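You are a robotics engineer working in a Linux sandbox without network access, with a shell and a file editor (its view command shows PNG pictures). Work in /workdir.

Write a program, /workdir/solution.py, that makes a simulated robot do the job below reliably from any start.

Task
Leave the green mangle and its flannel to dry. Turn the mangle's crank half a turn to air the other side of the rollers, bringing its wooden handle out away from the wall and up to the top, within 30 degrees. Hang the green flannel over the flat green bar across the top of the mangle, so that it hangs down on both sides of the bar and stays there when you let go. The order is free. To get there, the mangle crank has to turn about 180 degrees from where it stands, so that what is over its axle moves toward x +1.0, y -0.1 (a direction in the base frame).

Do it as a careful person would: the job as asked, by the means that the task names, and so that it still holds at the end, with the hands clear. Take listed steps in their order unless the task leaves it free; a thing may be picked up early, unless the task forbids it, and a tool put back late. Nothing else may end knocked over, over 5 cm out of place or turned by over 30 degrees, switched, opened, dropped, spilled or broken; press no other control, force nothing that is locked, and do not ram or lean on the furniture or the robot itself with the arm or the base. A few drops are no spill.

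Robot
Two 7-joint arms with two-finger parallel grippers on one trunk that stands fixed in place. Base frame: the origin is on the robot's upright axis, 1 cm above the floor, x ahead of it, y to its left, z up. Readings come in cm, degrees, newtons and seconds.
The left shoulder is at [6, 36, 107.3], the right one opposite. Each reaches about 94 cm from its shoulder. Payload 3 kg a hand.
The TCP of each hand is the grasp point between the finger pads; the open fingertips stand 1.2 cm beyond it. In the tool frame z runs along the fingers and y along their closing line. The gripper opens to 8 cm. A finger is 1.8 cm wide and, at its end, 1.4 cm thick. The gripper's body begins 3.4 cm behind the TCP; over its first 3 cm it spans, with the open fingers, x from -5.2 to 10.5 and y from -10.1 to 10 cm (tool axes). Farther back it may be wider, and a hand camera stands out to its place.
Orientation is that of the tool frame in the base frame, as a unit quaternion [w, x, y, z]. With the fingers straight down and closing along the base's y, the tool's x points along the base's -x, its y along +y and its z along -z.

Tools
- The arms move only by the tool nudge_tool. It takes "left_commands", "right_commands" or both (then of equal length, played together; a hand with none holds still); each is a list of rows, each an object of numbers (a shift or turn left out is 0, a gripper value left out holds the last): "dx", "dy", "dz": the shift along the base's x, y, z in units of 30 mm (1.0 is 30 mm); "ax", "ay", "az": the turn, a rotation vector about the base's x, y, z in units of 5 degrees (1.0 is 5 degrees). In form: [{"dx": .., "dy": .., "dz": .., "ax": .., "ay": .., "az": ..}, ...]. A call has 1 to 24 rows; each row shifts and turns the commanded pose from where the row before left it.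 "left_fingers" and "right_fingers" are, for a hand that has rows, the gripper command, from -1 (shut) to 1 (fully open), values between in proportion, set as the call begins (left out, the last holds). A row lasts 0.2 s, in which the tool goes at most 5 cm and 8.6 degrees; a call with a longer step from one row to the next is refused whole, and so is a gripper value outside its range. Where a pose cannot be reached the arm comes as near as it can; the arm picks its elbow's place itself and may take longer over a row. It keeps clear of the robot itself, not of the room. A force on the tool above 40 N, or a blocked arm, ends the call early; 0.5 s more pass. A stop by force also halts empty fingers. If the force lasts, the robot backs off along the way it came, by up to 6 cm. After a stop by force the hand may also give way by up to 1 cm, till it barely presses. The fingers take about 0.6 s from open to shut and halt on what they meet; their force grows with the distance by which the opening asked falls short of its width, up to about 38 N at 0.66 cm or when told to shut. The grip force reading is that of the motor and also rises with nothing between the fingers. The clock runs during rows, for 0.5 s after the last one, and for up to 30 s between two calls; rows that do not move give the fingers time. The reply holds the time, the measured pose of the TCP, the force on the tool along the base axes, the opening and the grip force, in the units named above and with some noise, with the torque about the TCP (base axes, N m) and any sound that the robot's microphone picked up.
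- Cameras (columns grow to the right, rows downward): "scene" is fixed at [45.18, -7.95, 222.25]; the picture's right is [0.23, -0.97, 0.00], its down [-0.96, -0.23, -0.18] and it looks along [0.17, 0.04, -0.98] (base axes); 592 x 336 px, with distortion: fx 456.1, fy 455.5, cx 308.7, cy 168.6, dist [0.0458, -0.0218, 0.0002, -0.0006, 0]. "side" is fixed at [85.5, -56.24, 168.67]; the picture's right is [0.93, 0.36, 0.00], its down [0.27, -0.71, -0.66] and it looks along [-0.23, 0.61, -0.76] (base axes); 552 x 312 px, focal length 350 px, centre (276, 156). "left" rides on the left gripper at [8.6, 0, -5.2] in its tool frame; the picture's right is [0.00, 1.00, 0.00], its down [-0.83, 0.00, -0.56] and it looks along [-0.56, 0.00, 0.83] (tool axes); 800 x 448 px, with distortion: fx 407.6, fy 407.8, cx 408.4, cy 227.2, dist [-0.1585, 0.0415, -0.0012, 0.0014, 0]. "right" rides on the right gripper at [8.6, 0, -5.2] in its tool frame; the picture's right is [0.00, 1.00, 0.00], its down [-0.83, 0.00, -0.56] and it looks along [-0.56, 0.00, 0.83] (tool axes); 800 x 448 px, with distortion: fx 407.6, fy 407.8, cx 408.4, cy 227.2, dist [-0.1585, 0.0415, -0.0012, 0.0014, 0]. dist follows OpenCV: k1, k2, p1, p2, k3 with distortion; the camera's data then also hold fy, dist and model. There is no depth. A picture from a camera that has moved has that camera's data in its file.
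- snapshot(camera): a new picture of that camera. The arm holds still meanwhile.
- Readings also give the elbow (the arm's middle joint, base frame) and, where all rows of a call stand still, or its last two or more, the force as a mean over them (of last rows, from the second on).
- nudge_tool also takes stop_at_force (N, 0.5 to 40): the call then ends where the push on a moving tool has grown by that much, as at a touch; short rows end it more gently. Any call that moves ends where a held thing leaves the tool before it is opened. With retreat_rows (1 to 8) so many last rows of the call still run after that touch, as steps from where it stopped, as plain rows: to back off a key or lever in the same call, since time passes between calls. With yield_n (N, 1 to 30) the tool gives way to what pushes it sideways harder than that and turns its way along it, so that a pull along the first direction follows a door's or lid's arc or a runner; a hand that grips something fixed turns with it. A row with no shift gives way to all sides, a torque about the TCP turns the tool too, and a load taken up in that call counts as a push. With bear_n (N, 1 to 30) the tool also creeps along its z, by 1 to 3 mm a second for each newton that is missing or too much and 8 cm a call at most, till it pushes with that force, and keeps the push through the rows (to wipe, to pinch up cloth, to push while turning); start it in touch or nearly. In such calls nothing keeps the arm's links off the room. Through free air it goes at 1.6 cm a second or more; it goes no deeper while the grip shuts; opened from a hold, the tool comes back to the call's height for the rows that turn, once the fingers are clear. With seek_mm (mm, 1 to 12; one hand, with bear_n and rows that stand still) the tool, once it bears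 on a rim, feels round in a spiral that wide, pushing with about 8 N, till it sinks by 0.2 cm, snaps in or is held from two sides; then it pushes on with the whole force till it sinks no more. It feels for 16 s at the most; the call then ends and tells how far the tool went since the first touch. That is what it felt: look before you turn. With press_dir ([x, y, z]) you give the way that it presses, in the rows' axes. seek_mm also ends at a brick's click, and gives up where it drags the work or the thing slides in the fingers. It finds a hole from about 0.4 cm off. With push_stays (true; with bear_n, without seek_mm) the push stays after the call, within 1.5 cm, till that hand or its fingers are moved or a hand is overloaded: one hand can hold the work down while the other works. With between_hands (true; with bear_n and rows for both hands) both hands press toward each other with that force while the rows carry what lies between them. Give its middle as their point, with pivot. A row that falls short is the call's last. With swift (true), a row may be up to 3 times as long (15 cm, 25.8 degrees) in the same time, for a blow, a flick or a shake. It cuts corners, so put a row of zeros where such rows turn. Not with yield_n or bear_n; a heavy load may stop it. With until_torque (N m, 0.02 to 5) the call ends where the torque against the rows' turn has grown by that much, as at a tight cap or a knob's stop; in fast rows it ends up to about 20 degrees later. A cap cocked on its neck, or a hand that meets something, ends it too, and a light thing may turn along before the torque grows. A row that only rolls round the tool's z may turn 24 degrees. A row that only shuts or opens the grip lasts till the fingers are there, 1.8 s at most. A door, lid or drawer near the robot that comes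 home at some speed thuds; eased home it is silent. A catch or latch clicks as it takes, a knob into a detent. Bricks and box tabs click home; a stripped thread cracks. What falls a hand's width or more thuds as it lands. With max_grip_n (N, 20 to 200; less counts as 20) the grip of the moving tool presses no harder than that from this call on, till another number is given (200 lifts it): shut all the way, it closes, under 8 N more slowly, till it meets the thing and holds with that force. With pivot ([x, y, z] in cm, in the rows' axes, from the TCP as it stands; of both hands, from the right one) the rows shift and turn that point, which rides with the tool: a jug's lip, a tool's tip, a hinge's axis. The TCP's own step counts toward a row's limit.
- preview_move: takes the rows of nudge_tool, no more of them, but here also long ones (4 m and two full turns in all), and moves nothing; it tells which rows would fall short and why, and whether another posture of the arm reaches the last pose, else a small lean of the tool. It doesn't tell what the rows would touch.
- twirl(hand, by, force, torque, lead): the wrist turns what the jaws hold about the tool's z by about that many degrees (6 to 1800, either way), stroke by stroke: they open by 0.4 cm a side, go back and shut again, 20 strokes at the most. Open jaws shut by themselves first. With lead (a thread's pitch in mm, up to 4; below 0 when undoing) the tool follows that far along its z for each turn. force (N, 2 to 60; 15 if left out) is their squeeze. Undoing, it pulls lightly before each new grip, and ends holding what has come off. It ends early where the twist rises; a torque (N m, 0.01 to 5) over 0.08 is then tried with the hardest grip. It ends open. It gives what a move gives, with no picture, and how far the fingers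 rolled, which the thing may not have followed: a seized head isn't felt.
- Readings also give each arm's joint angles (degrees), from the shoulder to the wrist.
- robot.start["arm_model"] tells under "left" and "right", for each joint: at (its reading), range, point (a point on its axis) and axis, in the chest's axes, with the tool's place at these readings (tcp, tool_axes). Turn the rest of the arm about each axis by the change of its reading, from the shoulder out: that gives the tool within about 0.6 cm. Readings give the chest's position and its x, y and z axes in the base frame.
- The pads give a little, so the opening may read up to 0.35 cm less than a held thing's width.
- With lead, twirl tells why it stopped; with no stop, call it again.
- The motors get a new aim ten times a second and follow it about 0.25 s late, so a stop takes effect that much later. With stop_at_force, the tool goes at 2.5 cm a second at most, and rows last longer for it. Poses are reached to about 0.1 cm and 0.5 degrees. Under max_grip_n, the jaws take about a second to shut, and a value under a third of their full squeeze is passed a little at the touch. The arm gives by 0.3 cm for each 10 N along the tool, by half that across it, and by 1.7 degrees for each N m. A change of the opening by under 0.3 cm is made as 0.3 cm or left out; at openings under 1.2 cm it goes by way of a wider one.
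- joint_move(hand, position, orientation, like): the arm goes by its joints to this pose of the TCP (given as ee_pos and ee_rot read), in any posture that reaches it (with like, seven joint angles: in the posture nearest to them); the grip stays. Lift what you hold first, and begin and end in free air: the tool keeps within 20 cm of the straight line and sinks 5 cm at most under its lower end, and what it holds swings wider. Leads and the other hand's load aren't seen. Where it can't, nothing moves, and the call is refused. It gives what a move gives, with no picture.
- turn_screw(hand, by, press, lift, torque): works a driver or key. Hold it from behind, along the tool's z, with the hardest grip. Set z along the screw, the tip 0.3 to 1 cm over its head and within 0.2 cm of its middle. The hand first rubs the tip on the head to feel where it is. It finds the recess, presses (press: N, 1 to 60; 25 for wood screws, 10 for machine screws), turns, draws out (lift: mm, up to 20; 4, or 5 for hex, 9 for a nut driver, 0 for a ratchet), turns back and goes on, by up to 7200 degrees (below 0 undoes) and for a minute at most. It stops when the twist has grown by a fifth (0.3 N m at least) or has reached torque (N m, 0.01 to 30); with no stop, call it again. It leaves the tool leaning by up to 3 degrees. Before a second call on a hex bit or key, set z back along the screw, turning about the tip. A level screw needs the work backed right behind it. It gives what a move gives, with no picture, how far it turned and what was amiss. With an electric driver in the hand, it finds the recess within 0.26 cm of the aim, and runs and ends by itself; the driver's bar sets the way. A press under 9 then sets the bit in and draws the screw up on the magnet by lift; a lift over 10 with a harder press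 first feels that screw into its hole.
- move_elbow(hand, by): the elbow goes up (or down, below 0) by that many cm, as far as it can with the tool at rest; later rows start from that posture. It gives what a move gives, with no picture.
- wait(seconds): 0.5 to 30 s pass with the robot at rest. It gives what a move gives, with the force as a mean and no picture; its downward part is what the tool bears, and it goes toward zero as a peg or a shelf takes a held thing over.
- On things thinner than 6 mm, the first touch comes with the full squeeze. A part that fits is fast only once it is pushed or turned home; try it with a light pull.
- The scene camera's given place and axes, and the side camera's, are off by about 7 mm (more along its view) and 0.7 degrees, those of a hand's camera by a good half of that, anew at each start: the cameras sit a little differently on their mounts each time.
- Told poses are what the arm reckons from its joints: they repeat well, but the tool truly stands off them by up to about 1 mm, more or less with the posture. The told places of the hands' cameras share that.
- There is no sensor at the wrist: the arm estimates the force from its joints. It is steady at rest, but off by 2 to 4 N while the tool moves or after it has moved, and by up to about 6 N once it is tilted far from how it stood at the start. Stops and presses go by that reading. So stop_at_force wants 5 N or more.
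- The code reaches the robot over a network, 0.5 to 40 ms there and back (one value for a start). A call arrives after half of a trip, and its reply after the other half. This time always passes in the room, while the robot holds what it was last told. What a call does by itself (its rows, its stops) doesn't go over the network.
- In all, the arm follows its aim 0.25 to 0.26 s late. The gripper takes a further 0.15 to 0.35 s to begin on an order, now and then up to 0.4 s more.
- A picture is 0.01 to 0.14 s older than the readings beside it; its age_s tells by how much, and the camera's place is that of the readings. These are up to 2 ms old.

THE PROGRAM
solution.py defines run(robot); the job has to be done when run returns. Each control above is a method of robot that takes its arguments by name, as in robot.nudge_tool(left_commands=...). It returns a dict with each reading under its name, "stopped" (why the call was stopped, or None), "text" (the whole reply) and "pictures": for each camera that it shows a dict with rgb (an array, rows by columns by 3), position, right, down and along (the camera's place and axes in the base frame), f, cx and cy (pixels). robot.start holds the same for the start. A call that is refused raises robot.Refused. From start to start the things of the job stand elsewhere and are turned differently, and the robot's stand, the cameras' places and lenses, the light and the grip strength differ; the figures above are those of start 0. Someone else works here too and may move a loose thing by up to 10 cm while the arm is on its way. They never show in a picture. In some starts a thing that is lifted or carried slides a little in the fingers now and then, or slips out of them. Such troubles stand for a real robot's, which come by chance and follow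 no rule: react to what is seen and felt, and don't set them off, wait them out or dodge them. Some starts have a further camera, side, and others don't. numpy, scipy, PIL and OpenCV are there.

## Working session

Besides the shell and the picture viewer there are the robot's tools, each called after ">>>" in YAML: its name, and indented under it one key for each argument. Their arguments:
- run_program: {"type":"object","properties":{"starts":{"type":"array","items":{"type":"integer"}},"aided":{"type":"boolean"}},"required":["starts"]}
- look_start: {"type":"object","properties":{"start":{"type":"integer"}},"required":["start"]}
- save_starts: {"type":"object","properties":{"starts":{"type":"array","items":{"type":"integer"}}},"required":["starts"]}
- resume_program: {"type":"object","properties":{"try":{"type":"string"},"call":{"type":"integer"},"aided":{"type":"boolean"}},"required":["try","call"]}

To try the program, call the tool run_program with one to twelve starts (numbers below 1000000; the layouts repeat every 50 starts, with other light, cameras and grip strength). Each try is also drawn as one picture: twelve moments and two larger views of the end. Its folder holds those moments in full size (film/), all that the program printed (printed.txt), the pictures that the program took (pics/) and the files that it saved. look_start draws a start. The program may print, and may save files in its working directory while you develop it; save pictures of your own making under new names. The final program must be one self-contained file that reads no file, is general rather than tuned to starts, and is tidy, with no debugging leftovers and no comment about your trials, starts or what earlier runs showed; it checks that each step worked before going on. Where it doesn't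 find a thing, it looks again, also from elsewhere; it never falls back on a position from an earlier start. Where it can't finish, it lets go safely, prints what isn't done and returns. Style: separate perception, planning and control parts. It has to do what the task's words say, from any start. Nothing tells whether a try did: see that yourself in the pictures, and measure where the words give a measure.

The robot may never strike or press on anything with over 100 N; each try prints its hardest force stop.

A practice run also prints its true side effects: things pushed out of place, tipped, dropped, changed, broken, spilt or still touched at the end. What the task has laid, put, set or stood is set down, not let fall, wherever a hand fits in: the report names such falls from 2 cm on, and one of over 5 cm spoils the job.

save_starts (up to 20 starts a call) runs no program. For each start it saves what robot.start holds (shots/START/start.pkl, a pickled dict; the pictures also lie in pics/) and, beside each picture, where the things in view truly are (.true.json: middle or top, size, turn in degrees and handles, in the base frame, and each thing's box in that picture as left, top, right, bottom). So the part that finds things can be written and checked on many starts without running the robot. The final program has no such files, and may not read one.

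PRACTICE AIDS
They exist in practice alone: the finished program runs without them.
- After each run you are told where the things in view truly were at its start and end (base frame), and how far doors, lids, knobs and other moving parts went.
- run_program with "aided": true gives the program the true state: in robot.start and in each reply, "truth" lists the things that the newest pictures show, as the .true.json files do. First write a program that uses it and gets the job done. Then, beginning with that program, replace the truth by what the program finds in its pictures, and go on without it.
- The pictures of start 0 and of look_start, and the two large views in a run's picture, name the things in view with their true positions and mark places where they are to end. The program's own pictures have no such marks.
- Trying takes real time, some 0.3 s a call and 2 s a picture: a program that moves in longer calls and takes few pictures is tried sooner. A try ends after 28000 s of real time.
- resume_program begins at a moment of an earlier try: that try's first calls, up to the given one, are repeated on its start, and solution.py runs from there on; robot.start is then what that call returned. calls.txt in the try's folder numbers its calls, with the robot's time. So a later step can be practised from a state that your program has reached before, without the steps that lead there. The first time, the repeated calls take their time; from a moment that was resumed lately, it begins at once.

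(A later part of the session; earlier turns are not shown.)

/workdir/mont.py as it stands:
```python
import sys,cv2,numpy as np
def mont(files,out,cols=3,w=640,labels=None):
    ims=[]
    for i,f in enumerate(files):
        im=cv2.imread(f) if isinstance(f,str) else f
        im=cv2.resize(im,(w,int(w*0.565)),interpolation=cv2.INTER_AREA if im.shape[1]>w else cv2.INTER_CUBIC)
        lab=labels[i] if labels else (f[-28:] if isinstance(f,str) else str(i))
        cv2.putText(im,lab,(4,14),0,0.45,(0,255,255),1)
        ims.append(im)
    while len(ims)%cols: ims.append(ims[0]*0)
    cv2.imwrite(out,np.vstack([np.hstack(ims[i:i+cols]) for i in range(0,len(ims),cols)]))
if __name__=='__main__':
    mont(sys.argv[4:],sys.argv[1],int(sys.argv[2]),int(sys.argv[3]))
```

View /workdir/v/a.png

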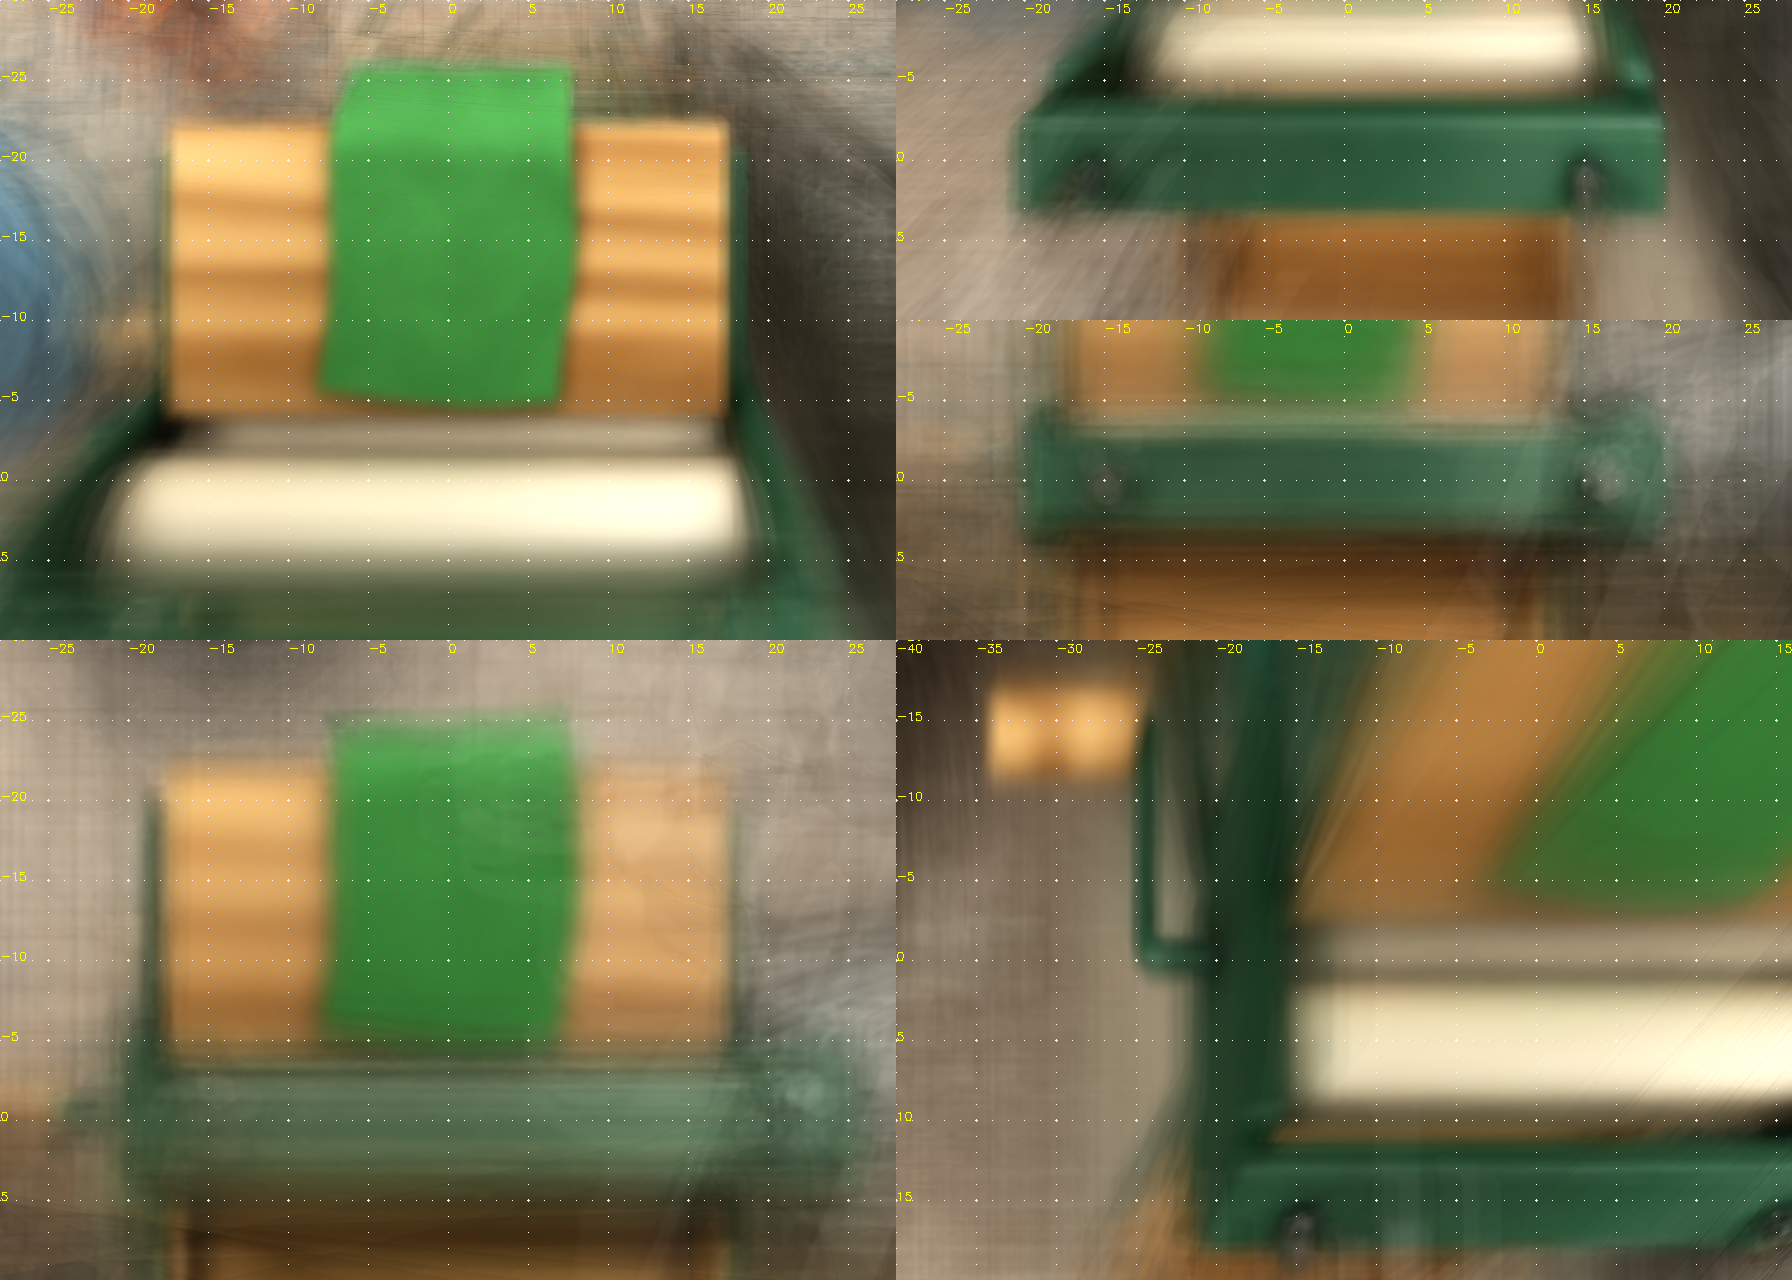

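```bash
cd /workdir; cat > base.py <<'E'
import numpy as np, cv2, pickle
from scipy.spatial.transform import Rotation as Rot
np.set_printoptions(precision=2,suppress=True,linewidth=200)
def q2R(q): return Rot.from_quat([q[1],q[2],q[3],q[0]]).as_matrix()
class B:
    def __init__(s,robot):
        s.r=robot;s.last=dict(robot.start)
        t=robot.start.get('truth') or robot.snapshot(camera='scene')['truth']
        c=[x for x in t if x['name']=='mangle crank'][0]
        p=np.array(c['pivot']);h=np.array(c['handles'][0])
        y=p-h;y[2]=0;y/=np.linalg.norm(y)
        a=np.arctan2(14*np.sin(np.radians(c['now'])),30)
        y=Rot.from_rotvec([0,0,a]).apply(y)
        s.p=p;s.R=np.c_[np.cross(y,[0,0,1.]),y,[0,0,1.]]
        print('frame',p,y,c['axis'])
    def pose(s,h): return (np.array(s.last[h+'_ee_pos'])-s.p)@s.R, s.R.T@q2R(s.last[h+'_ee_rot'])
    def show(s,h,tag=''):
        r=s.last;p,R=s.pose(h)
        print(tag,h,'t',r['time'],'p',p,'z',R[:,2],'y',R[:,1],'F',np.array(r[h+'_contact_force'])@s.R,'T',np.array(r[h+'_wrist_torque'])@s.R,'w',r[h+'_grip_width'],r[h+'_finger_force'],'q',r[h+'_joint angles'],'stop',r['stopped'],list(r.get('pictures') or []))
    def truth(s,r):
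        for x in r.get('truth') or []:
            if x['name']=='mangle crank': print('  crank',x['now'])
            if x['name']=='green flannel': print('  flannel',(np.array(x['centre'])-s.p)@s.R,np.round((np.array(x['own_corners'])-s.p)@s.R,1).tolist() if 'own_corners' in x else None,{k:v for k,v in x.items() if k not in('name','centre','corners','own_corners','box')})
    def snap(s,*cams):
        for c in cams:
            r=s.r.snapshot(camera=c)
        s.truth(r);return r
    def go(s,h,way,fingers=None,step=4.,turn=8.,hold=0,tag='',**kw):
        p,R=s.pose(h);rows=[]
        for P,Q in way:
            P=p if P is None else np.array(P,float);Q=R if Q is None else Q
            d=s.R@(P-p);w=s.R@Rot.from_matrix(Q@R.T).as_rotvec(degrees=True)
            n=int(max(1,np.ceil(np.linalg.norm(d)/step),np.ceil(np.linalg.norm(w)/turn)))
            rows+=[dict(zip(('dx','dy','dz','ax','ay','az'),map(float,np.r_[d/3/n,w/5/n])))]*n
            p,R=P,Q
        rows+=[{'dx':0.}]*hold
        if fingers is not None: kw[h+'_fingers']=fingers
        for i in range(0,len(rows),24):
            r=s.r.nudge_tool(**{h+'_commands':rows[i:i+24]},**kw);s.last.update(r)
            s.show(h,tag)
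            if r['stopped']: print(r['text']);break
        P,Q=s.pose(h);print('   err',P-p,round(np.degrees(Rot.from_matrix(Q@R.T).magnitude()),1))
        return r
def tool(tilt,roll,yaw=0):
    """tilt forward from straight down; roll about vertical first (0: camera toward robot; +90: camera at -Y)"""
    return (Rot.from_euler('z',yaw,degrees=True)*Rot.from_euler('y',-tilt,degrees=True)*Rot.from_euler('z',roll,degrees=True)).as_matrix()@np.diag([-1.,1,-1])
E
cat base.py - > solution.py <<'E'
def run(robot):
    b=B(robot);b.truth(robot.start)
    Q=tool(55,90);z=Q[:,2];H=np.array([0,-32,-14.])
    r=b.go('right',[([-22,-34,20],Q)]);print(r['text']);print(r.keys())
    b.snap('right')
    b.go('right',[(H-14*z,Q)])
    b.snap('right','side')
    b.go('right',[(H-0.2*z,Q)],fingers=0.4,step=2)
    b.snap('right','side','scene')
    b.go('right',[],fingers=-1,hold=2,max_grip_n=20)
    for a0 in range(0,180,45):
        b.go('right',[(np.array([-14*np.sin(a),-32,-14*np.cos(a)])-0.2*z,Q) for a in np.radians(np.arange(a0+5,a0+46,5))])
        b.snap('right')
    b.go('right',[],fingers=0.6,hold=2)
    b.go('right',[(np.array([0,-32,14])-12*z,Q)])
    b.snap('right','side')
    robot.wait(seconds=5)
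    b.snap('right')
E
```

```text
(no output)
```

>>> run_program:
  starts: [29]
  aided: true

```text
start 29: the program ran to its end; ended at 27 s after 24 calls; force stops 2, the hardest at 59 N; side effects: none; picture: runs/003_start29/film.png
truly, at the start (base frame, cm): mangle crank middle [80.8, 4.2, 88.8], turned to 0.0 degrees (shut 0.0, open 360.0); green flannel middle [65.5, 8.5, 92.4], its own corners [[55.5, 2.3, 88.6], [74.6, -0.8, 92.8], [77.1, 14.0, 92.8], [56.9, 17.1, 90.1]], 100% lying open; cotton pads pack middle [79.2, 52.5, 124.4], turned -96.0 degrees
truly, at the end (base frame, cm): mangle crank middle [79.9, 4.3, 89.8], turned to 97.6 degrees (shut 0.0, open 360.0); green flannel middle [65.5, 8.5, 92.4], its own corners [[55.5, 2.3, 88.6], [74.6, -0.8, 92.8], [77.1, 14.0, 92.8], [56.9, 17.1, 90.1]], 100% lying open; mangle top roller middle [81.1, 6.5, 96.1], turned to 97.6 degrees (shut 0.0, open 360.0); cotton pads pack middle [79.2, 52.5, 124.4], turned -96.0 degrees
truly, parts that move: mangle crank turns from 0 (shut) to 360 (open) degrees: 0 at the start, 0 to 97.9 on the way, 97.6 at the end; mangle top roller turns from 0 (shut) to 360 (open) degrees: 0 at the start, 0 to 97.9 on the way, 97.6 at the end; spin dryer lid turns from 0 (shut) to 100 (open) degrees: -0 at the start, -0 to -0 on the way, -0 at the end; spin dryer switch turns from 0 (shut) to 20 (open) degrees: -0 at the start, -0 to -0 on the way, -0 at the end
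  err [-5.26  0.02 -8.36] 0.9
  crank 92.5
  flannel [-15.73   0.11   2.7 ] [[-24.9, -7.2, -1.1], [-5.6, -8.0, 3.1], [-4.9, 7.0, 3.1], [-25.3, 7.6, 0.4]] {'top_z': 93.4, 'lies_open': 1.0}
 right t 17.0 p [-15.44 -31.95   3.23] z [ 0.78 -0.   -0.62] y [-0.62 -0.   -0.78] F [-6.9  -1.24 -2.8 ] T [-0.1   0.29 -0.28] w 2.18 10.3 q [-8.9, 12.0, 20.6, 131.7, -128.3, 21.8, 48.5] stop stopped in row 2 (right hand): the force on the tool passed its limit at 59 N (the readings are from after the stop); the commanded pose is now the measured one []
time: 17.0
left_ee_pos: [52.36, 19.76, 132.52]
left_ee_rot: [0.0, 0.0, 1.0, 0.0]
left_contact_force: [0.4, -0.8, 0.0]
left_wrist_torque: [0.21, 0.06, -0.03]
left_grip_width: 8.0
left_finger_force: 0.1
left_joint angles: [12.8, -8.7, 5.7, 90.7, 0.9, 97.9, 18.6]
left_elbow: [9.1, 34.51, 139.78]
right_ee_pos: [61.94, -23.37, 92.93]
right_ee_rot: [0.287, -0.598, 0.674, -0.326]
right_contact_force: [-7.0, -0.4, -2.8]
right_wrist_torque: [-0.06, 0.3, -0.28]
right_grip_width: 2.18
right_finger_force: 10.3
right_joint angles: [-8.9, 12.0, 20.6, 131.7, -128.3, 21.8, 48.5]
right_elbow: [20.4, -35.32, 136.59]
right joints allow a turn about the tool's z of: [70.0, -260.0]
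chest position: [0.03, -0.02, 107.31]
chest axes: [[1.0, 0.0001, -0.0001], [-0.0001, 1.0, 0.0003], [0.0001, -0.0003, 1.0]]
stops so far: 2, the hardest at 59 N
stopped in row 2 (right hand): the force on the tool passed its limit at 59 N (the readings are from after the stop); the commanded pose is now the measured one
   err [-15.28   0.05 -10.88] 3.5
  crank 97.9
  flannel [-15.73   0.11   2.7 ] [[-24.9, -7.2, -1.1], [-5.6, -8.0, 3.1], [-4.9, 7.0, 3.1], [-25.3, 7.6, 0.4]] {'top_z': 93.4, 'lies_open': 1.0}
 right t 19.7 p [-15.54 -31.91   3.35] z [ 0.78  0.   -0.62] y [-0.62 -0.   -0.78] F [-0.65 -0.48  0.6 ] T [-0.17  0.28 -0.19] w 6.36 0.0 q [-8.9, 11.9, 20.5, 131.7, -128.1, 21.4, 48.4] stop None []
   err [-0.11  0.04  0.12] 0.2
 right t 21.4 p [ -9.37 -32.02  20.89] z [ 0.82 -0.   -0.58] y [-0.58 -0.   -0.82] F [-0.78 -0.2   0.4 ] T [-0.07  0.18 -0.04] w 6.36 0.0 q [-9.8, 1.0, 16.5, 124.5, -87.0, 11.5, 4.6] stop None []
   err [ 0.46 -0.02  0.01] 0.4
  crank 97.6
  flannel [-15.73   0.11   2.7 ] [[-24.9, -7.2, -1.1], [-5.6, -8.0, 3.1], [-4.9, 7.0, 3.1], [-25.3, 7.6, 0.4]] {'top_z': 93.4, 'lies_open': 1.0}
  crank 97.6
  flannel [-15.73   0.11   2.7 ] [[-24.9, -7.2, -1.1], [-5.6, -8.0, 3.1], [-4.9, 7.0, 3.1], [-25.3, 7.6, 0.4]] {'top_z': 93.4, 'lies_open': 1.0}
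```

```bash
cd /workdir; cat runs/003_start29/printed.txt | grep -v "^left_\|^right_\|^chest\|flannel" | cut -c1-330; ls runs/003_start29 runs/003_start29/pics; head -c 1500 runs/003_start29/calls.txt
```

```text
frame [81.1  6.5 89.7] [0.12 0.99 0.  ] [0.12, 0.99, 0.0]
  crank 0.0
 right t 3.3 p [-22.09 -33.9   19.91] z [ 0.82 -0.   -0.57] y [-0.57  0.   -0.82] F [-1.12 -0.74  0.5 ] T [-0.05  0.19 -0.06] w 8.0 0.1 q [-12.9, -20.6, 19.3, 146.2, -93.3, 6.0, 15.9] stop None []
   err [-0.09  0.1  -0.09] 0.1
time: 3.3
right joints allow a turn about the tool's z of: [100.0, -220.0]
dict_keys(['stopped', 'text', 'time', 'left_ee_pos', 'left_ee_rot', 'left_contact_force', 'left_wrist_torque', 'left_grip_width', 'left_finger_force', 'left_joint angles', 'left_elbow', 'right_ee_pos', 'right_ee_rot', 'right_contact_force', 'right_wrist_torque', 'right_grip_width', 'right_finger_force', 'right_joint angles', 'ri
  crank 0.0
 right t 5.5 p [-11.45 -32.01  -5.86] z [ 0.82 -0.   -0.57] y [-0.57  0.   -0.82] F [-1.17 -0.34  0.5 ] T [-0.08  0.21 -0.12] w 8.0 0.1 q [-7.7, 29.2, 20.0, 123.6, -142.9, 33.2, 59.3] stop None []
   err [ 0.02 -0.01  0.11] 0.2
  crank 0.0
 right t 7.5 p [ -0.12 -32.   -13.99] z [ 0.82  0.   -0.58] y [-0.58 -0.01 -0.82] F [ 0.34 -1.17  0.5 ] T [-0.03  0.25 -0.02] w 5.62 0.0 q [-6.9, 53.0, 16.9, 94.7, -143.7, 27.9, 51.5] stop None []
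   err [ 0.04  0.   -0.1 ] 0.4
  crank 0.0
 right t 10.2 p [ -0.09 -32.01 -13.88] z [ 0.82 -0.   -0.58] y [-0.58  0.   -0.82] F [ 0.36 -0.46  1.7 ] T [ 0.18 -0.08 -0.13] w 2.77 18.6 q [-7.0, 52.9, 17.0, 94.8, -143.7, 27.9, 51.6] stop None []
   err [ 0.03 -0.02  0.11] 0.3
 right t 12.5 p [ -9.86 -32.03  -9.94] z [ 0.81  0.   -0.58] y [-0.58 -0.   -0.81] F [ 5.64 -0.02 -1.6 ] T [-0.11  0.43  0.08] w 2.77 20.0 q [-8.1, 36.6, 19.9, 118.6, -145.3, 34.6, 59.2] stop None []
   err [ 0.2  -0.03 -0.16] 0.7
  crank 42.9
 right t 14.9 p [-15.   -32.02  -0.25] z [ 0.81 -0.   -0.59] y [-0.59 -0.   -0.81] F [-13.15  -4.51  -7.9 ] T [-0.27  0.65 -0.39] w 2.73 17.9 q [-8.7, 17.3, 21.7, 131.3, -136.6, 28.6, 56.3] stop None []
   err [-0.83 -0.02 -0.36] 0.8
  crank 85.5
 right t 16.0 p [-15.33 -31.98   1.65] z [ 0.81 -0.   -0.59] y [-0.59  0.   -0.81] F [-7.12 -2.77  0.  ] T [-0.33  0.11 -0.27] w 2.57 18.1 q [-8.8, 14.2, 21.6, 132.0, -134.2, 26.4, 54.5] stop stopped in row 3 (right hand): the force on the tool passed its limit at 49 N (the readings are from after the stop); the commanded pose i
time: 16.0
right joints allow a turn about the tool's z of: [70.0, -270.0]
stops so far: 1, the hardest at 49 N
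stopped in row 3 (right hand): the force on the tool passed its limit at 49 N (the readings are from after the stop); the commanded pose is now the measured one
   err [-5.26  0.02 -8.36] 0.9
  crank 92.5
 right t 17.0 p [-15.44 -31.95   3.23] z [ 0.78 -0.   -0.62] y [-0.62 -0.   -0.78] F [-6.9  -1.24 -2.8 ] T [-0.1   0.29 -0.28] w 2.18 10.3 q [-8.9, 12.0, 20.6, 131.7, -128.3, 21.8, 48.5] stop stopped in row 2 (right hand): the force on the tool passed its limit at 59 N (the readings are from after the stop); the commanded pose i
time: 17.0
right joints allow a turn about the tool's z of: [70.0, -260.0]
stops so far: 2, the hardest at 59 N
stopped in row 2 (right hand): the force on the tool passed its limit at 59 N (the readings are from after the stop); the commanded pose is now the measured one
   err [-15.28   0.05 -10.88] 3.5
  crank 97.9
 right t 19.7 p [-15.54 -31.91   3.35] z [ 0.78  0.   -0.62] y [-0.62 -0.   -0.78] F [-0.65 -0.48  0.6 ] T [-0.17  0.28 -0.19] w 6.36 0.0 q [-8.9, 11.9, 20.5, 131.7, -128.1, 21.4, 48.4] stop None []
   err [-0.11  0.04  0.12] 0.2
 right t 21.4 p [ -9.37 -32.02  20.89] z [ 0.82 -0.   -0.58] y [-0.58 -0.   -0.82] F [-0.78 -0.2   0.4 ] T [-0.07  0.18 -0.04] w 6.36 0.0 q [-9.8, 1.0, 16.5, 124.5, -87.0, 11.5, 4.6] stop None []
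   err [ 0.46 -0.02  0.01] 0.4
  crank 97.6
  crank 97.6
runs/003_start29:
calls.txt
film
film.png
pics
printed.txt
solution.py

runs/003_start29/pics:
000_left.json
000_left.png
000_right.json
000_right.png
000_scene.json
000_scene.png
000_side.json
000_side.png
002_right.json
002_right.png
005_right.json
005_right.png
006_side.json
006_side.png
008_right.json
008_right.png
009_side.json
009_side.png
010_scene.json
010_scene.png
013_right.json
013_right.png
016_right.json
016_right.png
018_right.json
018_right.png
020_right.json
020_right.png
024_right.json
024_right.png
025_side.json
025_side.png
028_right.json
028_right.png
1 3.3 s nudge_tool
2 3.3 s snapshot
3 5.5 s nudge_tool
4 5.5 s snapshot
5 5.6 s snapshot
6 7.5 s nudge_tool
7 7.5 s snapshot
8 7.6 s snapshot
9 7.6 s snapshot
10 10.2 s nudge_tool
11 12.5 s nudge_tool
12 12.6 s snapshot
13 14.9 s nudge_tool
14 14.9 s snapshot
15 16.0 s nudge_tool
16 16.1 s snapshot
17 17.0 s nudge_tool
18 17.1 s snapshot
19 19.7 s nudge_tool
20 21.4 s nudge_tool
21 21.4 s snapshot
22 21.5 s snapshot
23 27.0 s wait
24 27.1 s snapshot
```

View /workdir/runs/003_start29/film.png

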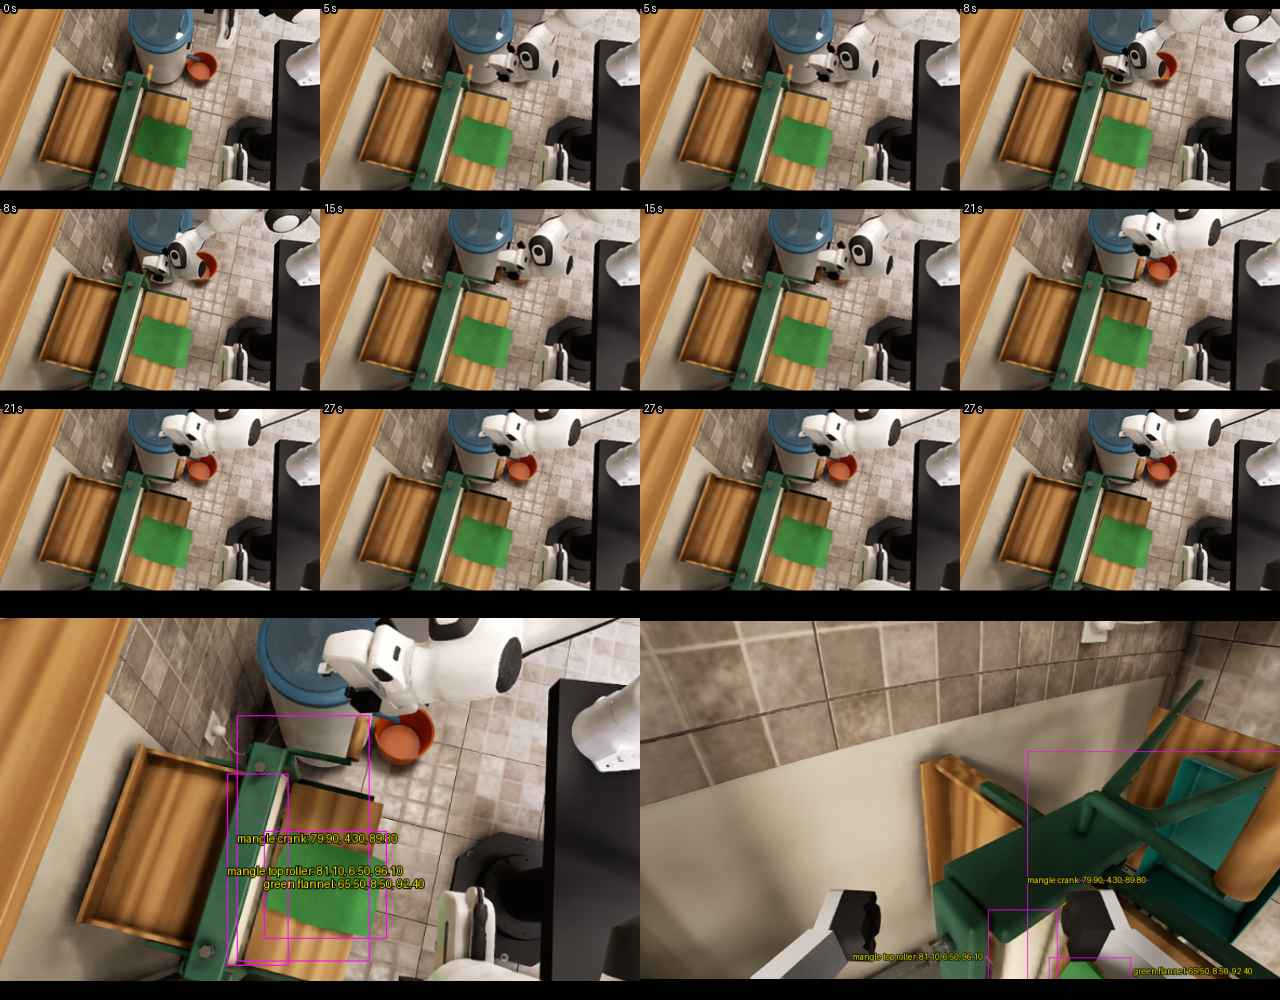

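```bash
cd /workdir; P=runs/003_start29/pics; python3 mont.py v/a.png 3 600 $P/002_right.png $P/005_right.png $P/006_side.png $P/008_right.png $P/009_side.png $P/013_right.png $P/016_right.png $P/018_right.png $P/020_right.png
```

```text
(no output)
```

View /workdir/v/a.png

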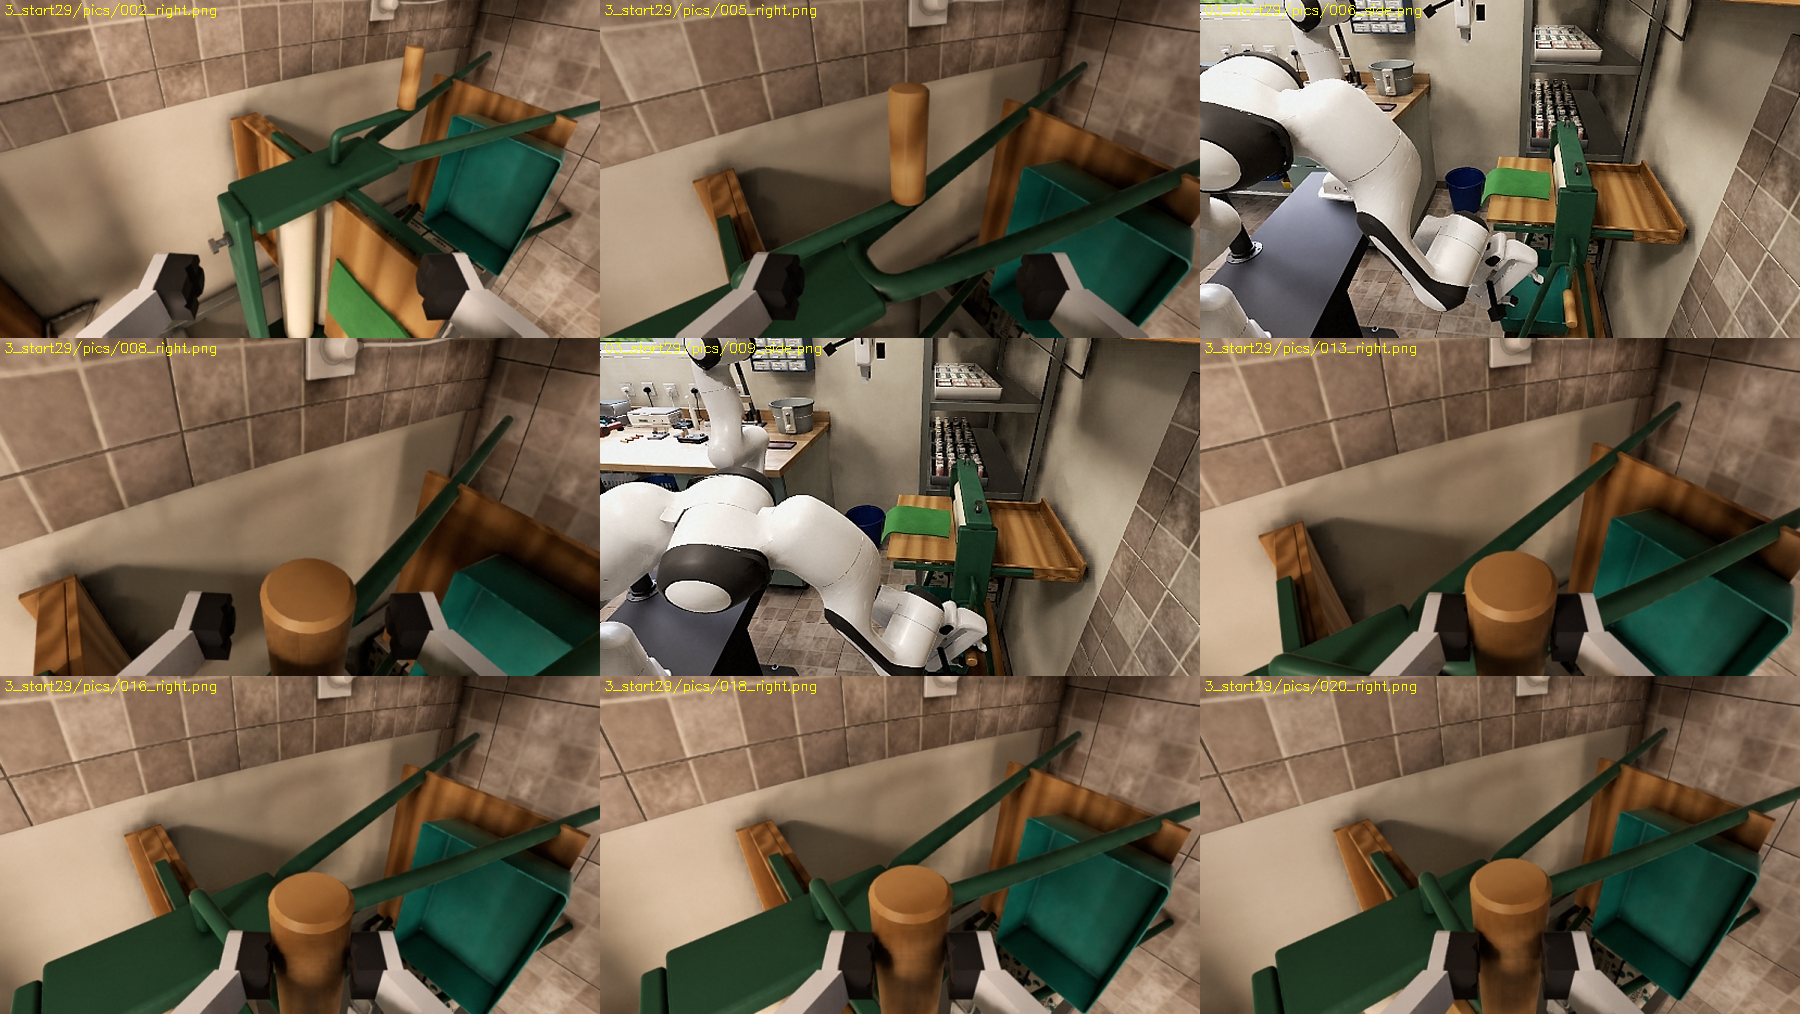

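```bash
cd /workdir; python3 - <<'E'
s=open('base.py').read()
s=s.replace("p,R=s.pose(h);rows=[]","p,R=s.cmd.get(h) or s.pose(h);rows=[]")
s=s.replace("s.r=robot;","s.r=robot;s.cmd={};")
s=s.replace("if r['stopped']: print(r['text']);break","ex=[l for l in r['text'].split('\\n') if not l.startswith(('left_','right_','chest','time')) and 'allow a turn' not in l]\n            if ex: print('   TEXT',ex)\n            if r['stopped']: break")
s=s.replace("        P,Q=s.pose(h);print(","        s.cmd[h]=None if r['stopped'] else (p,R)\n        P,Q=s.pose(h);print(")
s+='''
def look(cam,target,hint):
    """tool pose that puts the hand camera at cam, looking at target; tool x as near hint as can be"""
    a=np.array(target,float)-cam;a/=np.linalg.norm(a)
    d=-np.array(hint,float);d-=a*(a@d);d/=np.linalg.norm(d)
    C=np.c_[np.cross(d,a),d,a];T=np.array([[0,1,0],[-.829,0,-.559],[-.559,0,.829]]).T
    Q=Rot.from_matrix(C@T.T).as_matrix()
    return np.array(cam)-Q@np.array([8.6,0,-5.2]),Q
'''
open('base.py','w').write(s)
E
cat base.py - > solution.py <<'E'
def run(robot):
    b=B(robot);b.truth(robot.start)
    Q=tool(45,90);z=Q[:,2];H=lambda a:np.array([-14*np.sin(np.radians(a)),-32,-14*np.cos(np.radians(a))])
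    b.go('right',[([-22,-34,20],Q),(H(0)-14*z,Q)])
    b.go('right',[(H(0),Q)],fingers=0.4,step=2)
    for a0 in range(0,180,45):
        b.go('right',[],fingers=-1,hold=1,max_grip_n=20)
        b.go('right',[(H(a0+a),tool(45+a,90)) for a in range(5,46,5)])
        b.go('right',[],fingers=0.15,hold=1)
        if a0<135: b.go('right',[(None,Q)])
    b.go('right',[(H(180)+[-8,0,0],None),([-12,-36,24],None)])
    b.go('right',[look([-10,-38,30],[-10,0,14],[0,-1,-1])])
    b.snap('right','side')
    Q=tool(90,-90)
    b.go('left',[([-32,0,25],tool(45,-90)),([-32,0,2],Q)])
    b.snap('left','right','side')
    b.go('left',[([-25,0,2],Q)],step=2)
    b.snap('left','right','side')
    b.go('left',[],fingers=-1,hold=1)
    b.snap('left','right','side')
    b.go('left',[([-23,0,12],Q),([-16,0,22],tool(70,-90))],step=2)
    b.snap('left','right','side')
    b.go('left',[([-8,0,27],tool(45,-90))],step=2)
    b.snap('left','right','side')
    b.go('left',[([2,0,25],tool(45,-90))],step=2)
    b.snap('left','right','side')
    b.go('left',[([9,0,22],tool(40,-90))],step=2)
    b.snap('left','right','side')
    b.go('left',[],fingers=-0.3,hold=1)
    b.snap('left','right','side')
    b.go('left',[([6,0,28],tool(45,-90)),([-10,0,32],None)],step=2)
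    b.snap('left','right','side')
E
```

```text
(no output)
```

>>> run_program:
  starts: [29]
  aided: true

```text
start 29: the program ran to its end; ended at 65 s after 57 calls; force stops 1, the hardest at 50 N; side effects: none; picture: runs/004_start29/film.png
truly, at the start (base frame, cm): mangle crank middle [80.8, 4.2, 88.8], turned to 0.0 degrees (shut 0.0, open 360.0); green flannel middle [65.5, 8.5, 92.4], its own corners [[55.5, 2.3, 88.6], [74.6, -0.8, 92.8], [77.1, 14.0, 92.8], [56.9, 17.1, 90.1]], 100% lying open; cotton pads pack middle [79.2, 52.5, 124.4], turned -96.0 degrees
truly, at the end (base frame, cm): mangle crank middle [80.0, 4.3, 89.5], turned to 74.8 degrees (shut 0.0, open 360.0); green flannel middle [87.9, 7.2, 90.2], its own corners [[84.7, -1.6, 89.2], [92.2, 1.7, 89.2], [90.3, 16.2, 91.5], [86.4, 12.9, 89.2]], 46% lying open; mangle top roller middle [81.1, 6.5, 96.1], turned to 74.8 degrees (shut 0.0, open 360.0); toilet roll middle [99.4, -14.2, 150.6], turned -91.0 degrees
truly, parts that move: mangle crank turns from 0 (shut) to 360 (open) degrees: 0 at the start, 0 to 77 on the way, 74.8 at the end; mangle top roller turns from 0 (shut) to 360 (open) degrees: 0 at the start, 0 to 77 on the way, 74.8 at the end; spin dryer lid turns from 0 (shut) to 100 (open) degrees: -0 at the start, -0 to -0 on the way, -0 at the end; spin dryer switch turns from 0 (shut) to 20 (open) degrees: -0 at the start, -0 to -0 on the way, -0 at the end
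0.   0.94] F [-1.35  1.15 -3.  ] T [ 0.01 -0.34 -0.16] w 0.31 36.5 q [-2.9, 3.8, 27.7, 119.7, -125.1, 21.5, 41.7] stop None []
   TEXT ['stops so far: 1, the hardest at 50 N']
   err [ 0.09 -0.05  0.12] 0.2
  crank 74.8
  flannel [-13.54   0.38  13.1 ] [[-19.9, -1.9, 18.3], [-12.6, -5.6, 3.1], [-11.2, 6.5, 3.1], [-18.5, 5.8, 20.3]] {'top_z': 112.3, 'lies_open': 0.37}
 left t 57.1 p [-7.93 -0.02 27.15] z [ 0.71  0.   -0.7 ] y [0.7  0.   0.71] F [-0.23  1.08 -0.6 ] T [-0.09 -0.21 -0.1 ] w 0.27 37.2 q [-7.7, 14.8, 33.4, 102.8, -45.1, 26.4, -41.0] stop None []
   TEXT ['stops so far: 1, the hardest at 50 N']
   err [ 0.07 -0.02  0.15] 0.3
  crank 74.8
  flannel [-7.18  0.24 17.5 ] [[-12.9, -2.1, 24.7], [-6.5, -5.8, 6.8], [-7.8, 5.6, 6.7], [-10.9, 6.0, 26.5]] {'top_z': 117.8, 'lies_open': 0.28}
 left t 59.0 p [ 2.   -0.04 25.21] z [ 0.71  0.   -0.7 ] y [ 0.7  -0.    0.71] F [-0.29  1.58  0.3 ] T [-0.13 -0.01 -0.18] w 0.27 37.2 q [-0.4, 34.7, 29.9, 77.6, -48.4, 33.4, -46.4] stop None []
   TEXT ['stops so far: 1, the hardest at 50 N']
   err [-0.   -0.04  0.21] 0.3
  crank 74.8
  flannel [-1.28  0.55 17.2 ] [[1.6, -7.8, 25.4], [-4.3, -6.6, 7.5], [-4.1, 8.2, 7.9], [0.8, 6.6, 26.7]] {'top_z': 116.4, 'lies_open': 0.4}
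 left t 60.6 p [ 9.02 -0.07 22.07] z [ 0.64  0.   -0.76] y [0.76 0.   0.64] F [-0.64  0.33 -0.6 ] T [-0.09 -0.12  0.03] w 0.27 37.3 q [9.3, 58.0, 29.7, 40.4, -43.1, 49.2, -61.1] stop None []
   TEXT ['stops so far: 1, the hardest at 50 N']
   err [ 0.02 -0.07  0.07] 0.3
  crank 74.8
  flannel [ 3.14  0.68 17.5 ] [[8.6, -7.7, 22.2], [-5.8, -6.5, 14.0], [-5.6, 8.4, 14.6], [8.1, 6.6, 23.8]] {'top_z': 113.5, 'lies_open': 0.78}
 left t 61.9 p [ 9.01 -0.07 22.07] z [ 0.64  0.   -0.76] y [0.76 0.   0.64] F [-0.59  0.73 -0.3 ] T [-0.11 -0.03  0.  ] w 2.77 0.1 q [9.3, 58.0, 29.7, 40.4, -43.2, 49.2, -61.1] stop None []
   TEXT ['stops so far: 1, the hardest at 50 N']
   err [ 0.01 -0.07  0.07] 0.3
  crank 74.8
  flannel [6.67 1.51 0.5 ] [[4.5, -7.6, -0.5], [11.6, -3.4, -0.5], [7.9, 10.7, 1.7], [4.5, 7.0, -0.5]] {'top_z': 92.6, 'lies_open': 0.46}
 left t 65.3 p [-9.88 -0.03 32.04] z [ 0.71 -0.   -0.71] y [0.71 0.   0.71] F [ 0.    0.81 -0.5 ] T [-0.06 -0.14 -0.04] w 2.77 0.1 q [-12.5, 9.2, 38.9, 103.3, -36.8, 30.1, -47.4] stop None []
   TEXT ['stops so far: 1, the hardest at 50 N']
   err [ 0.12 -0.03  0.04] 0.2
  crank 74.8
  flannel [6.67 1.51 0.5 ] [[4.5, -7.6, -0.5], [11.6, -3.4, -0.5], [8.0, 10.7, 1.8], [4.5, 7.0, -0.5]] {'top_z': 92.6, 'lies_open': 0.46}
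```

```bash
cd /workdir; cat runs/004_start29/printed.txt | grep -v "TEXT \['stops so far[^,]*,[^,]*\]$\|crank" | cut -c1-300 | head -52; P=runs/004_start29/pics; python3 mont.py v/a.png 3 600 $(ls $P/*_right.png | tail -10 | head -9);python3 mont.py v/b.png 3 600 $(ls $P/*_left.png | tail -9);python3 mont.py v/c.png 3 552 $(ls $P/*_side.png | tail -9)
```

```text
frame [81.1  6.5 89.7] [0.12 0.99 0.  ] [0.12, 0.99, 0.0]
  flannel [-15.73   0.11   2.7 ] [[-24.9, -7.2, -1.1], [-5.6, -8.0, 3.1], [-4.9, 7.0, 3.1], [-25.3, 7.6, 0.4]] {'top_z': 93.4, 'lies_open': 1.0}
 right t 4.4 p [ -9.87 -31.93  -4.09] z [ 0.71 -0.   -0.7 ] y [-0.7  -0.   -0.71] F [-0.33 -0.64  0.5 ] T [-0.02  0.19 -0.08] w 8.0 0.0 q [-11.3, 29.6, 20.5, 118.1, -125.3, 20.6, 39.4] stop None []
   err [0.03 0.07 0.01] 0.4
 right t 6.3 p [  0.03 -31.9  -14.04] z [ 0.71  0.   -0.71] y [-0.71 -0.   -0.71] F [ 0.29 -0.77  0.7 ] T [-0.16  0.2  -0.11] w 5.62 0.0 q [-9.4, 54.5, 17.8, 91.5, -125.2, 19.4, 31.9] stop None []
   err [ 0.03  0.1  -0.04] 0.2
 right t 8.7 p [  0.02 -32.01 -13.95] z [ 0.71  0.   -0.71] y [-0.71 -0.   -0.71] F [ 0.49 -0.75  1.  ] T [-0.27  0.51 -0.18] w 2.69 18.9 q [-9.5, 54.3, 17.8, 91.6, -125.2, 19.3, 31.9] stop None []
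   err [ 0.02 -0.01  0.05] 0.2
 right t 11.0 p [-10.25 -32.01 -10.42] z [ 1.    0.   -0.02] y [-0.02  0.   -1.  ] F [ -4.35  -1.53 -11.  ] T [-0.06  0.58 -0.29] w 2.73 20.9 q [-1.0, 45.0, 17.1, 127.2, -162.0, 83.9, 75.7] stop None []
   err [-0.36 -0.01 -0.52] 1.2
 right t 12.6 p [-10.25 -32.01 -10.4 ] z [ 1.    0.   -0.02] y [-0.02 -0.   -1.  ] F [-0.42 -0.66  0.8 ] T [-0.12  0.23 -0.25] w 4.64 0.1 q [-1.0, 45.1, 17.1, 127.1, -162.0, 83.9, 75.8] stop None []
   err [-0.36 -0.01 -0.5 ] 1.1
 right t 14.3 p [ -9.93 -31.98  -9.89] z [ 0.71  0.   -0.71] y [-0.71  0.   -0.71] F [ 0.49 -1.55  0.  ] T [ 0.06  0.15 -0.04] w 4.64 0.0 q [-6.6, 36.7, 16.3, 114.7, -132.9, 22.7, 48.0] stop None []
   err [-0.03  0.02  0.01] 0.2
 right t 16.0 p [ -9.84 -31.93  -9.83] z [ 0.71 -0.   -0.71] y [-0.71  0.   -0.71] F [ 3.37 -0.4  -0.6 ] T [-0.01  0.24  0.  ] w 2.77 18.7 q [-6.6, 36.7, 16.4, 114.6, -133.0, 22.7, 48.0] stop None []
   err [0.06 0.07 0.07] 0.1
 right t 18.7 p [-16.19 -31.89  -2.59] z [ 0.99  0.   -0.15] y [-0.15 -0.   -0.99] F [-3.64 -0.74  1.2 ] T [-0.3   0.05 -0.1 ] w 0.23 0.0 q [-2.8, 24.4, 22.1, 141.7, -153.4, 71.3, 75.0] stop stopped in row 9 (right hand): the force on the tool passed its limit at 50 N (the readings are from after th
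   TEXT ['stops so far: 1, the hardest at 50 N', 'stopped in row 9 (right hand): the force on the tool passed its limit at 50 N (the readings are from after the stop); the commanded pose is now the measured one']
   err [-2.19  0.11 -2.59] 8.4
 right t 20.5 p [-16.15 -31.94  -2.51] z [ 0.99  0.   -0.15] y [-0.15 -0.   -0.99] F [ 0.45 -0.35  0.4 ] T [-0.28  0.23 -0.11] w 4.56 0.1 q [-2.8, 24.3, 22.1, 141.8, -153.4, 71.4, 75.0] stop None []
   err [ 0.05 -0.04  0.08] 0.0
 right t 22.2 p [-16.17 -31.91  -2.56] z [ 0.71 -0.   -0.71] y [-0.71 -0.   -0.71] F [ 0.62 -0.93  0.9 ] T [-0.01  0.25 -0.07] w 4.56 0.1 q [-7.5, 19.6, 18.6, 129.5, -127.6, 20.9, 47.3] stop None []
   err [ 0.02 -0.02  0.03] 0.1
 right t 24.9 p [-16.16 -31.91  -2.57] z [ 0.71  0.   -0.7 ] y [-0.7   0.   -0.71] F [ 0.1  -0.79  0.6 ] T [-0.04  0.19 -0.06] w 0.0 0.1 q [-7.5, 19.7, 18.7, 129.5, -127.9, 21.0, 47.6] stop None []
   err [ 0.03 -0.02  0.02] 0.3
 right t 27.5 p [ -9.89 -31.96   9.98] z [ 1. -0. -0.] y [-0. -0. -1.] F [ 0.21 -0.88 -1.  ] T [-0.24  0.13 -0.2 ] w 0.0 0.0 q [-5.3, 13.6, 22.0, 135.4, -153.7, 62.7, 71.7] stop None []
   err [0.01 0.04 0.08] 0.3
 right t 28.8 p [ -9.9  -31.96   9.96] z [ 1. -0. -0.] y [-0. -0. -1.] F [ 0.69 -0.72 -0.7 ] T [-0.25  0.14 -0.21] w 4.56 0.0 q [-5.3, 13.6, 22.1, 135.4, -153.7, 62.7, 71.7] stop None []
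   err [0.   0.04 0.06] 0.3
 right t 30.7 p [ -9.89 -32.04   9.87] z [ 0.71  0.   -0.71] y [-0.71  0.   -0.71] F [-0.22  0.17  0.1 ] T [-0.18  0.15 -0.2 ] w 4.56 0.0 q [-8.1, 11.5, 14.9, 124.5, -90.2, 11.4, 7.7] stop None []
   err [ 0.01 -0.04 -0.03] 0.2
 right t 33.3 p [ -9.87 -32.04   9.91] z [ 0.71  0.   -0.71] y [-0.71  0.   -0.71] F [ 0.21 -0.08  0.5 ] T [-0.15  0.19 -0.18] w 0.0 7.7 q [-8.1, 11.5, 14.8, 124.4, -90.3, 11.4, 7.8] stop None []
   err [ 0.03 -0.04  0.01] 0.2
 right t 35.6 p [  0.   -32.02  14.02] z [ 1.    0.01 -0.  ] y [-0. -0. -1.] F [-0.36 -1.15  0.2 ] T [-0.12  0.22 -0.07] w 0.0 8.0 q [-6.2, 21.6, 19.0, 115.9, -156.5, 51.0, 67.5] stop None []
   err [ 0.   -0.02  0.02] 0.4
 right t 36.9 p [ -0. -32.  14.] z [ 1.  0. -0.] y [-0. -0. -1.] F [-0.56 -1.18  0.4 ] T [-0.07  0.23 -0.07] w 4.6 0.1 q [-6.2, 21.6, 19.0, 115.9, -156.5, 50.9, 67.5] stop None []
   err [-0. -0.  0.] 0.3
 right t 38.5 p [-11.97 -36.03  23.94] z [ 1.    0.   -0.01] y [-0.01  0.   -1.  ] F [ 0.14 -0.29 -0.2 ] T [-0.27  0.09 -0.19] w 4.6 0.0 q [-7.3, -8.5, 18.2, 136.9, -152.6, 41.0, 71.6] stop None []
   err [ 0.03 -0.03 -0.06] 0.4
 right t 43.8 p [ -9.89 -27.92  30.3 ] z [-0.01  0.55 -0.84] y [-1. -0.  0.] F [-0.93  1.   -1.3 ] T [-0.21  0.05 -0.12] w 4.6 0.1 q [119.5, -51.7, -83.6, 94.6, -26.2, 69.8, -50.3] stop None []
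   err [ 0.11  0.04 -0.05] 0.3
  flannel [-15.73   0.11   2.7 ] [[-24.9, -7.2, -1.1], [-5.6, -8.0, 3.1], [-4.9, 7.0, 3.1], [-25.3, 7.6, 0.4]] {'top_z': 93.4, 'lies_open': 1.0}
 left t 48.8 p [-32.    -0.22   2.14] z [ 1.   -0.    0.01] y [-0.01  0.    1.  ] F [-0.48  0.65 -1.  ] T [ 0.04 -0.07 -0.1 ] w 8.0 0.1 q [5.7, 16.5, 35.9, 154.8, -147.1, 85.7, 75.8] stop None []
   err [-0.   -0.22  0.14] 0.4
  flannel [-15.73   0.11   2.7 ] [[-24.9, -7.2, -1.1], [-5.6, -8.0, 3.1], [-4.9, 7.0, 3.1], [-25.3, 7.6, 0.4]] {'top_z': 93.4, 'lies_open': 1.0}
 left t 50.3 p [-24.93  -0.04   2.1 ] z [1. 0. 0.] y [-0. -0.  1.] F [-1.68  1.41 -1.  ] T [-0.07 -0.1  -0.27] w 8.0 0.1 q [4.0, 21.9, 31.2, 144.4, -153.6, 80.1, 72.7] stop None []
   err [ 0.07 -0.04  0.1 ] 0.2
  flannel [-15.73   0.11   2.7 ] [[-24.9, -7.2, -1.1], [-5.6, -8.0, 3.1], [-4.9, 7.0, 3.1], [-25.3, 7.6, 0.4]] {'top_z': 93.4, 'lies_open': 1.0}
 left t 52.2 p [-24.93  -0.03   2.11] z [1. 0. 0.] y [-0. -0.  1.] F [-1.59  1.52 -0.7 ] T [-0.08 -0.13 -0.25] w 0.31 36.6 q [4.0, 21.9, 31.2, 144.4, -153.6, 80.1, 72.7] stop None []
   err [ 0.07 -0.03  0.11] 0.2
  flannel [-16.03   0.08   2.8 ] [[-25.7, -6.9, -0.9], [-5.8, -8.0, 3.1], [-5.2, 7.1, 3.1], [-26.5, 6.8, 1.6]] {'top_z': 93.2, 'lies_open': 1.0}
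 left t 55.5 p [-15.91  -0.05  22.12] z [ 0.94  0.   -0.34] y [0.34 0.   0.94] F [-1.35  1.15 -3.  ] T [ 0.01 -0.34 -0.16] w 0.31 36.5 q [-2.9, 3.8, 27.7, 119.7, -125.1, 21.5, 41.7] stop None []
```

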